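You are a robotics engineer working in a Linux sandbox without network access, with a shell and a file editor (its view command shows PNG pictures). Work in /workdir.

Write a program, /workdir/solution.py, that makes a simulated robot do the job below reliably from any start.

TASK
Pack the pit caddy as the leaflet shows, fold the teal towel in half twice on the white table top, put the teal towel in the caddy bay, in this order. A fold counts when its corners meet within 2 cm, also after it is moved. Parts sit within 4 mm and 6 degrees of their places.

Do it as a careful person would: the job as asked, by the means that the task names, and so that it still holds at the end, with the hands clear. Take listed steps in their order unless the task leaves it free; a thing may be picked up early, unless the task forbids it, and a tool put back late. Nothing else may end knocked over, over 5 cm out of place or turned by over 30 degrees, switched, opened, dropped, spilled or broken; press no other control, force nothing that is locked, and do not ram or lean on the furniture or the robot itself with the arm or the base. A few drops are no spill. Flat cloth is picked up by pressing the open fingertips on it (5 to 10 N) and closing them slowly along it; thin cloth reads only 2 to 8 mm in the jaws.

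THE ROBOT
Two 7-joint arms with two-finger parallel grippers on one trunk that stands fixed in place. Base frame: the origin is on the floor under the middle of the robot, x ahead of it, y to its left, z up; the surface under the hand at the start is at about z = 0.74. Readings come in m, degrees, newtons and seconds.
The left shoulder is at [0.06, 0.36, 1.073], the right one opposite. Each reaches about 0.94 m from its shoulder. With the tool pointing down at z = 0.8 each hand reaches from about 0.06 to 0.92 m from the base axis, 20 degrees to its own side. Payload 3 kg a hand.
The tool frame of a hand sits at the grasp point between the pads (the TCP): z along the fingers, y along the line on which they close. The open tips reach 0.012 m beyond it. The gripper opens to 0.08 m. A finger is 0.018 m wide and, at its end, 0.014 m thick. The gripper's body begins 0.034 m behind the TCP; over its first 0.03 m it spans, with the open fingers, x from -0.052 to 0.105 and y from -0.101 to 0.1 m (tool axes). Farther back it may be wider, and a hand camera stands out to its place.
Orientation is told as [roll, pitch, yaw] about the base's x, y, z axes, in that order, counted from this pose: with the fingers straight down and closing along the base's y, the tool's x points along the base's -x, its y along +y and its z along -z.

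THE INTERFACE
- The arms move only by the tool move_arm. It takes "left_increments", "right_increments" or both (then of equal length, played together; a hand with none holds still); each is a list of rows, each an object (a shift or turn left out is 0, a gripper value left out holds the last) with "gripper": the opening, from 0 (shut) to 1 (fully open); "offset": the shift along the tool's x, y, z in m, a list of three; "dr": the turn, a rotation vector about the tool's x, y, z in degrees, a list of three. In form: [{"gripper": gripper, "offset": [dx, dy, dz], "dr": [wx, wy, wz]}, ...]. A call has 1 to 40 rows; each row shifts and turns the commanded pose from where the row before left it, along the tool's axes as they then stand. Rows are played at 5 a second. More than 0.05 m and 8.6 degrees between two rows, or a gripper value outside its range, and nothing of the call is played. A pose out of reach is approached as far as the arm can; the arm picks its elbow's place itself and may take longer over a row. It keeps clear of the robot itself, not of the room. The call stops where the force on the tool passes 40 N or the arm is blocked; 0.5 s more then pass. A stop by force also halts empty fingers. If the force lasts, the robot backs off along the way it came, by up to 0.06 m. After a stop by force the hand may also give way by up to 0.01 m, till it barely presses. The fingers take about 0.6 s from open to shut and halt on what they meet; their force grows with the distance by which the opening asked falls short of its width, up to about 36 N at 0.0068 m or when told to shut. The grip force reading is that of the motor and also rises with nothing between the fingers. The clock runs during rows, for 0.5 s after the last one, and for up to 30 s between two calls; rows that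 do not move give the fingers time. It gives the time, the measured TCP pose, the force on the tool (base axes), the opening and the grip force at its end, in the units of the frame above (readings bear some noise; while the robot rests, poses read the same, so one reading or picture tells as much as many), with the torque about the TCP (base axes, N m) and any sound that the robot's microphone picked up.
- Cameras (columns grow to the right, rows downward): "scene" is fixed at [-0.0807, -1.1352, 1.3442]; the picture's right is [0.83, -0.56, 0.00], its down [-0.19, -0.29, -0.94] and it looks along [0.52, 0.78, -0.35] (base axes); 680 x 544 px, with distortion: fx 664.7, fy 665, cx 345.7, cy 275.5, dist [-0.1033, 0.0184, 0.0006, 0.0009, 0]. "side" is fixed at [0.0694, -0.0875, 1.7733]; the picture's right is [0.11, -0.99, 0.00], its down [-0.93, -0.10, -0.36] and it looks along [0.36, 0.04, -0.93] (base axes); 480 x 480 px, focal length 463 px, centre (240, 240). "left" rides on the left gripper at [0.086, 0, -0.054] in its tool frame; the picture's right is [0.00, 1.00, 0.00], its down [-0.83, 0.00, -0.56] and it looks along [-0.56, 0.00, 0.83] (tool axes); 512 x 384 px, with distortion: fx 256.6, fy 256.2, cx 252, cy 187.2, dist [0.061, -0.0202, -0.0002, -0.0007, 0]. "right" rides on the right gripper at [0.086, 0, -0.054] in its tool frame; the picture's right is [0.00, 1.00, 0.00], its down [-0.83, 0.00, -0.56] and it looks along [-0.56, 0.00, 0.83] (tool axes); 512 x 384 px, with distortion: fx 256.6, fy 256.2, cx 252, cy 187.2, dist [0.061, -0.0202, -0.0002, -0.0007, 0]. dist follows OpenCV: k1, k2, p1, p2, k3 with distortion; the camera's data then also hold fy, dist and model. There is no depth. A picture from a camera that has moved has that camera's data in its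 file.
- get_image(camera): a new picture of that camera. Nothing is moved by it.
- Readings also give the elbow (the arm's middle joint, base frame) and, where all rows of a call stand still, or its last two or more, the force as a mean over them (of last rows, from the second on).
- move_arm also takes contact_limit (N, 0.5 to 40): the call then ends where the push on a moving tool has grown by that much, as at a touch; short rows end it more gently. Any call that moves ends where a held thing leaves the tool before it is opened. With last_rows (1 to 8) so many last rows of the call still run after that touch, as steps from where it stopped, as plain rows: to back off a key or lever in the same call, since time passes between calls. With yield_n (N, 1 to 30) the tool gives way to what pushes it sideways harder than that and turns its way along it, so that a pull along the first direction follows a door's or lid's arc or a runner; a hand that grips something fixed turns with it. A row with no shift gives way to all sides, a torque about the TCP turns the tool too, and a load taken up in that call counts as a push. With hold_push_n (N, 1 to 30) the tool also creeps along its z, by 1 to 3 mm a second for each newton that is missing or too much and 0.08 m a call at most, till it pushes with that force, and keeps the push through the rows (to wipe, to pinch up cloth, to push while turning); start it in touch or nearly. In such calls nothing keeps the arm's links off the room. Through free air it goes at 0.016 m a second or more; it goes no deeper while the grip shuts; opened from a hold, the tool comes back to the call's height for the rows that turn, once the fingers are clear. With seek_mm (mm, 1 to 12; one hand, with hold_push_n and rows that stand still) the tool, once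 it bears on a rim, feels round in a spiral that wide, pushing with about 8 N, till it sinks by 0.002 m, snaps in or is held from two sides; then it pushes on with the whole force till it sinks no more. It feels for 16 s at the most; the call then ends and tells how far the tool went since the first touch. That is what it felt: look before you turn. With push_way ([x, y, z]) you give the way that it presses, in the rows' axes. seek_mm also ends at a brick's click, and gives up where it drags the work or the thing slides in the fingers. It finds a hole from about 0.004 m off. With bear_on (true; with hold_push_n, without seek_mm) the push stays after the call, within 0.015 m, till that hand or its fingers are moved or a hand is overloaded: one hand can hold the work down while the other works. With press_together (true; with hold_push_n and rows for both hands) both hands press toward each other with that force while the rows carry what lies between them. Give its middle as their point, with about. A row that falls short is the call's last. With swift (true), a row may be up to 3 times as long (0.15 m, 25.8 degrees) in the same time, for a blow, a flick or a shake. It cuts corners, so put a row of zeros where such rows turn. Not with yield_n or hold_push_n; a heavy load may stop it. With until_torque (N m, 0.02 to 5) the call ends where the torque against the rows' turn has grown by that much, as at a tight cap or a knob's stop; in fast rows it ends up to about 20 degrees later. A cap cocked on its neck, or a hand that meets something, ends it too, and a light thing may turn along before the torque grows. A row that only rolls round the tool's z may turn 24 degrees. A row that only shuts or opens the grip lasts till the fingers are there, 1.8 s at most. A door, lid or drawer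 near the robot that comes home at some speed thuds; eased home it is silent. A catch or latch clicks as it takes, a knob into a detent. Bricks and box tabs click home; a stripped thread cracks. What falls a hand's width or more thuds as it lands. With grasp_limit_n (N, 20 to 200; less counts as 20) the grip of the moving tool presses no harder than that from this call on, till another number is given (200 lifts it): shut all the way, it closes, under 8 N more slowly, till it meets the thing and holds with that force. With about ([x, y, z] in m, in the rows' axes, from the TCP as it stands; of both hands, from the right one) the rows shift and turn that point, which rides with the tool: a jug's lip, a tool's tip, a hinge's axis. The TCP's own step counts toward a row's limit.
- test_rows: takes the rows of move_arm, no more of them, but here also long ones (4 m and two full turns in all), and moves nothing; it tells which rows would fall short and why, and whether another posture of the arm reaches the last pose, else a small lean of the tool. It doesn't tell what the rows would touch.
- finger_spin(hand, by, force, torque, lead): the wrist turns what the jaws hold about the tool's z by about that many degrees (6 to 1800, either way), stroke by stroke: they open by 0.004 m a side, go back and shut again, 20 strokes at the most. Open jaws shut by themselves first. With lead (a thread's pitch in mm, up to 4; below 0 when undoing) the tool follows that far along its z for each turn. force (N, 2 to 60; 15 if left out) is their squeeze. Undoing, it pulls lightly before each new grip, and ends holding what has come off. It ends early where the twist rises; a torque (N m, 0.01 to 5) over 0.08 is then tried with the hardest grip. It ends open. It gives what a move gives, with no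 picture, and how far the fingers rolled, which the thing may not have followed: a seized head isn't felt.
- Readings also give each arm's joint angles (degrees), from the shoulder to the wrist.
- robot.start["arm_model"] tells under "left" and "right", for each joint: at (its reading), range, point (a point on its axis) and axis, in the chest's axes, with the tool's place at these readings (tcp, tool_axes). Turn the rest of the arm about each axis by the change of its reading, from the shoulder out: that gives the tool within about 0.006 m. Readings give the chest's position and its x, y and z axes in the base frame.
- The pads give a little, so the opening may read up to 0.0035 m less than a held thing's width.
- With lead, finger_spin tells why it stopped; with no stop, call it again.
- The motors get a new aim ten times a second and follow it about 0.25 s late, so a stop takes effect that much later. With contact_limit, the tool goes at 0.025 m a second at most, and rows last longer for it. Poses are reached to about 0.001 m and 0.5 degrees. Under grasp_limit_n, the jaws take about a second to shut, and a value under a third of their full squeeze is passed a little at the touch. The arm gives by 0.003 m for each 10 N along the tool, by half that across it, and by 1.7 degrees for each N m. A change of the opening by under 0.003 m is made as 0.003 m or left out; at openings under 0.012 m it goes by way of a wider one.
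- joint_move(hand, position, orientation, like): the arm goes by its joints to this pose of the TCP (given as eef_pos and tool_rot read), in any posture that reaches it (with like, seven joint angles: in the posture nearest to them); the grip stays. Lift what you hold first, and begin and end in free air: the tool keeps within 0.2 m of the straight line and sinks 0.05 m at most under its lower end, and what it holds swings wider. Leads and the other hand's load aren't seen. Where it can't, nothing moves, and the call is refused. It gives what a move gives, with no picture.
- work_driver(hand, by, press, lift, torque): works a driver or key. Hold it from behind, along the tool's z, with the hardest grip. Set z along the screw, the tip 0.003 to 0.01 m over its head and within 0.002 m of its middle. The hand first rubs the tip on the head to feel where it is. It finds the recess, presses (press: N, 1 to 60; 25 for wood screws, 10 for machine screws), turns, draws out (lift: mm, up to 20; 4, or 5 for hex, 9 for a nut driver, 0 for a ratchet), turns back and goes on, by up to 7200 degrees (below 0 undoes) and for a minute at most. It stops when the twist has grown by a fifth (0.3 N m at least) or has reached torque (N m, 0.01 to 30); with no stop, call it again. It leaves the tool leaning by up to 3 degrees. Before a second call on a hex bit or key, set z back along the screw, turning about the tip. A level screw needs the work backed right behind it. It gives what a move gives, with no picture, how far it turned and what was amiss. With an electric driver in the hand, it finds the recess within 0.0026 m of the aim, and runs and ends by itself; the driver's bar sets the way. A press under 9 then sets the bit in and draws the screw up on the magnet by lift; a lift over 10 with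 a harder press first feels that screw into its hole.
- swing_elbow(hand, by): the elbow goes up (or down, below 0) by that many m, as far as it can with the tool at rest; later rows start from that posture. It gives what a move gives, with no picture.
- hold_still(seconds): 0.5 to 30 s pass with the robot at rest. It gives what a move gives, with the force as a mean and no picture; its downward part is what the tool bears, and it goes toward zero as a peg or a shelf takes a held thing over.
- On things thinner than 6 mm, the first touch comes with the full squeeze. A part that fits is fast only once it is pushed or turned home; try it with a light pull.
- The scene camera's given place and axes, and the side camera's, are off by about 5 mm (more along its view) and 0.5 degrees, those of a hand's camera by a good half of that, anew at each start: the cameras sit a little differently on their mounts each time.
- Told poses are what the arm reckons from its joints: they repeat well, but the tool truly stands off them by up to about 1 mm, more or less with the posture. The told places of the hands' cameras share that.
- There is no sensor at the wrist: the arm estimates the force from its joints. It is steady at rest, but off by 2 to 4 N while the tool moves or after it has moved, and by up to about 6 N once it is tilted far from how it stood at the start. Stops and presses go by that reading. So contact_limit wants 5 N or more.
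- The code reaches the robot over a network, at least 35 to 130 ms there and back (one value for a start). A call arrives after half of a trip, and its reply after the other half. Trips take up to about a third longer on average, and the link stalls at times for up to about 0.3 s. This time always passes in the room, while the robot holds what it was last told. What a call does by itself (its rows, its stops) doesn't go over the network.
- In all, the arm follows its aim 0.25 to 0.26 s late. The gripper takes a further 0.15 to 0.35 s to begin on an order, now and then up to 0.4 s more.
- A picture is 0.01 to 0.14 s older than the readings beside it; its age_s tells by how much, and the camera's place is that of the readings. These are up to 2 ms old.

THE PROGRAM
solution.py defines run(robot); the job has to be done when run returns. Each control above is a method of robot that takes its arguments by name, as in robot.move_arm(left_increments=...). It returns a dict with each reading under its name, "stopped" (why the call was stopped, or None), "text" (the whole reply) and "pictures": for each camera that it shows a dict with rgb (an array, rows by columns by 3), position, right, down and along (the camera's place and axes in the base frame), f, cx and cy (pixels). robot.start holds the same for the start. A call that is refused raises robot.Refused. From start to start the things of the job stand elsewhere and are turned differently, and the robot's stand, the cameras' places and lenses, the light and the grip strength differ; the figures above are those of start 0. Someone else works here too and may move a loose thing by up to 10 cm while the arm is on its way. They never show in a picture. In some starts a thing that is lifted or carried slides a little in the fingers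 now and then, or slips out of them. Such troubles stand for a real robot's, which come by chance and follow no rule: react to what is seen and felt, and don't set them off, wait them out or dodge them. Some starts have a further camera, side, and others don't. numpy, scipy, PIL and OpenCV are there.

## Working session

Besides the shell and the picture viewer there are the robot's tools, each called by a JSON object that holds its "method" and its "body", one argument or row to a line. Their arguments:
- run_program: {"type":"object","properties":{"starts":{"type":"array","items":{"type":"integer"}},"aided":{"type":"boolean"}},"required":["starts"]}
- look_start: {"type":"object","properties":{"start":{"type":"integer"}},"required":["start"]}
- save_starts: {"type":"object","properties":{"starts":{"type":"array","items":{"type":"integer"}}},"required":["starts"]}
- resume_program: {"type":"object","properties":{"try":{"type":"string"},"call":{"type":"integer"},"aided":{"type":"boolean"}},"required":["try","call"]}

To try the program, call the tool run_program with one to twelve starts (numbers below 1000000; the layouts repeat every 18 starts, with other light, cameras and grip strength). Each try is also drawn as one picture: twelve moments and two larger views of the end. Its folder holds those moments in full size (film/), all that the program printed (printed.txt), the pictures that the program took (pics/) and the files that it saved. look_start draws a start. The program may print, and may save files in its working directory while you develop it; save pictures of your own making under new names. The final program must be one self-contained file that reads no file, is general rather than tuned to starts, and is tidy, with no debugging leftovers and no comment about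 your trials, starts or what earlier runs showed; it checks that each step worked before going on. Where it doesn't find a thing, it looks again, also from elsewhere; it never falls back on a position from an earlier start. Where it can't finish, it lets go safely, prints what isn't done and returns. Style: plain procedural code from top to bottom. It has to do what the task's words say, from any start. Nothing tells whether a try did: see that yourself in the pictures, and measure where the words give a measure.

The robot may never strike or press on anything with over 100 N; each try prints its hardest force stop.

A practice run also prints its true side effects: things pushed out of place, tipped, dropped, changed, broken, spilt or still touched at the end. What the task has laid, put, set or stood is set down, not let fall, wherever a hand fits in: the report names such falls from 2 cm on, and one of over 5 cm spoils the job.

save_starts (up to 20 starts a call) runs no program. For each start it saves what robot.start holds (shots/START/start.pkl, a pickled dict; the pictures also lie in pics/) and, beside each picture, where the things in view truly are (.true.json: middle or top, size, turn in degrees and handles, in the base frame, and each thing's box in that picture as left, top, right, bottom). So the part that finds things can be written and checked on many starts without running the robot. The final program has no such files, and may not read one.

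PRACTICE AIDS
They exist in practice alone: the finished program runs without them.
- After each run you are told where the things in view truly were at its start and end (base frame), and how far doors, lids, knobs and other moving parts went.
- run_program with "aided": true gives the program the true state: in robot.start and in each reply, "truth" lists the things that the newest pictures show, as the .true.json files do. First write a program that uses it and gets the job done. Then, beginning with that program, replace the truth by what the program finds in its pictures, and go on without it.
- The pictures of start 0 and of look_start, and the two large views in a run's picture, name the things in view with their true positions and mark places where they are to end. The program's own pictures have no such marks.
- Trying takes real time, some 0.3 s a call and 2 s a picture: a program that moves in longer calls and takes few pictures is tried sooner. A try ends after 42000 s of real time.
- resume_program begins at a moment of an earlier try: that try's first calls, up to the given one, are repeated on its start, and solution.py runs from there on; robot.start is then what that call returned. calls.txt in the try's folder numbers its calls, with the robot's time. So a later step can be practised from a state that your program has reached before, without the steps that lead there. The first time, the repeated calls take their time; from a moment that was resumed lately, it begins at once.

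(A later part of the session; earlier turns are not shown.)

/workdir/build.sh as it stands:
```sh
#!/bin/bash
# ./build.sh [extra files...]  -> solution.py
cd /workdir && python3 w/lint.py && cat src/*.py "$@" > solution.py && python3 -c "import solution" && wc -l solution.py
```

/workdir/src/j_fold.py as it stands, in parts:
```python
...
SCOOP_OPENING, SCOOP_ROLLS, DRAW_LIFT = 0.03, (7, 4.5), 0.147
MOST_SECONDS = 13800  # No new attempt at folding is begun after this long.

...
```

View /workdir/w/ends_111.png

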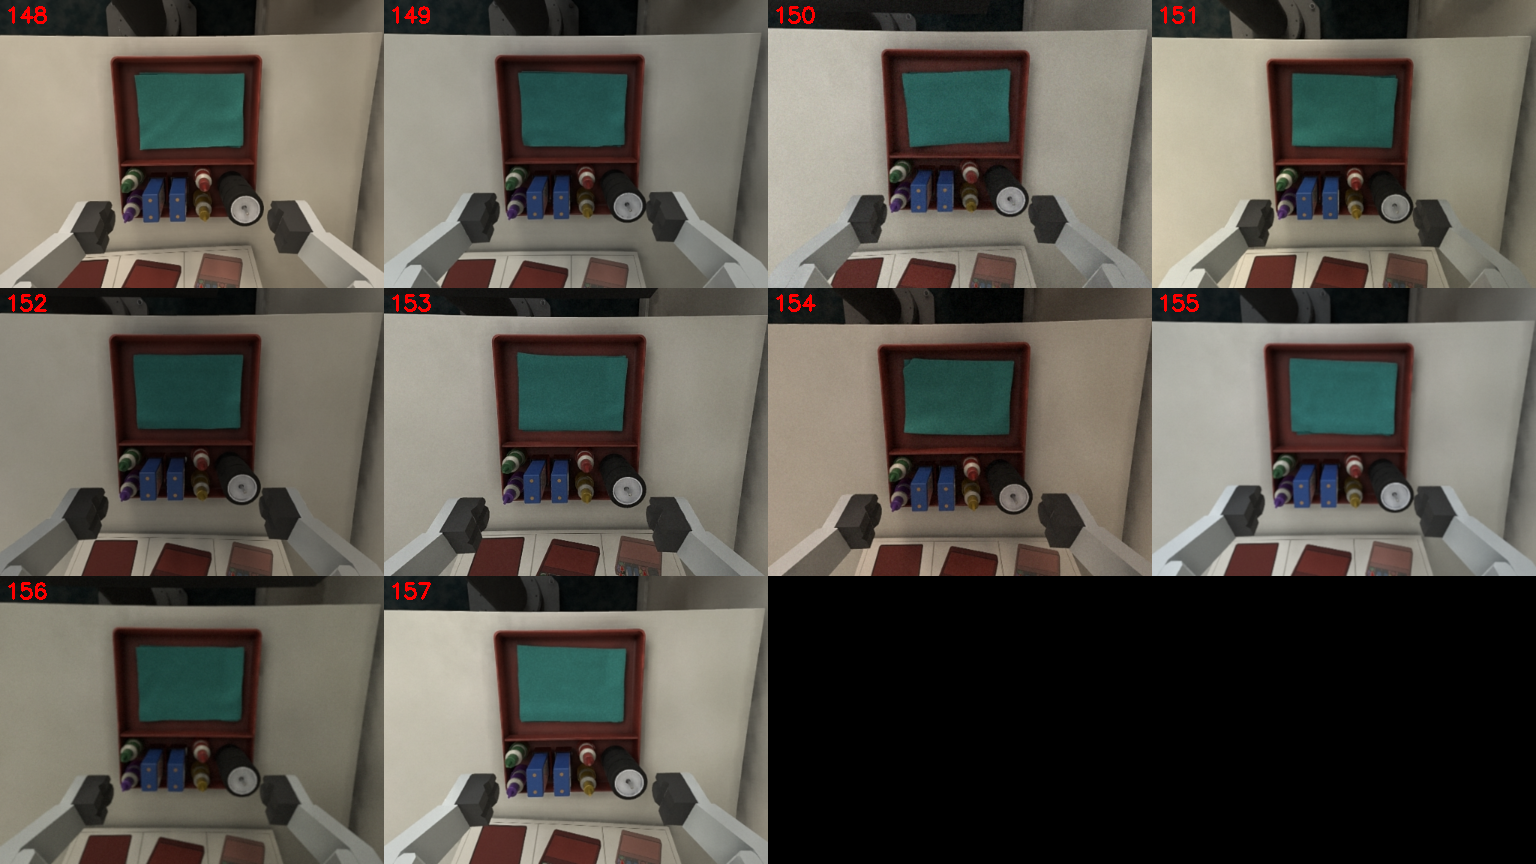

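```bash
cd /workdir && sed -i 's/^MOST_SECONDS = 13800/MOST_SECONDS = 36000/' src/j_fold.py && ./build.sh && diff w/solution_110.py solution.py; cd w && timeout 100 python3 t43.py | tail -2; tail -20 ../solution.py
```

```text
dup []
undefined set() shadow set()
unused [] long lines 0
2535 solution.py
2167c2167
< MOST_SECONDS = 13800  # No new attempt at folding is begun after this long.
---
> MOST_SECONDS = 36000  # No new attempt at folding is begun after this long.
stow_towel True 0.2
252
        fold_towel(robot)


def run(robot):
    state.update(aim={}, pose={}, width={}, mount={}, table=0.74, walls=np.ones(2), caddy=None, seats=make_seats(),
                 parts=[], failed=[], heaps={}, folds=0, way=np.zeros(2), spans=[], dice=np.random.default_rng(0),
                 began=time.monotonic())
    note(robot.start)
    try:
        first_looks(robot)
        pack_caddy(robot)
        pack_towel(robot)
        check_caddy(robot)
    except Unfinished as trouble:
        print("Not done:", trouble)
    except robot.Refused as refusal:
        print("Not done: the job broke off because the robot refused a move:", refusal)
        give_up(robot)
    if state["caddy"] is not None:
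        park(robot)
```

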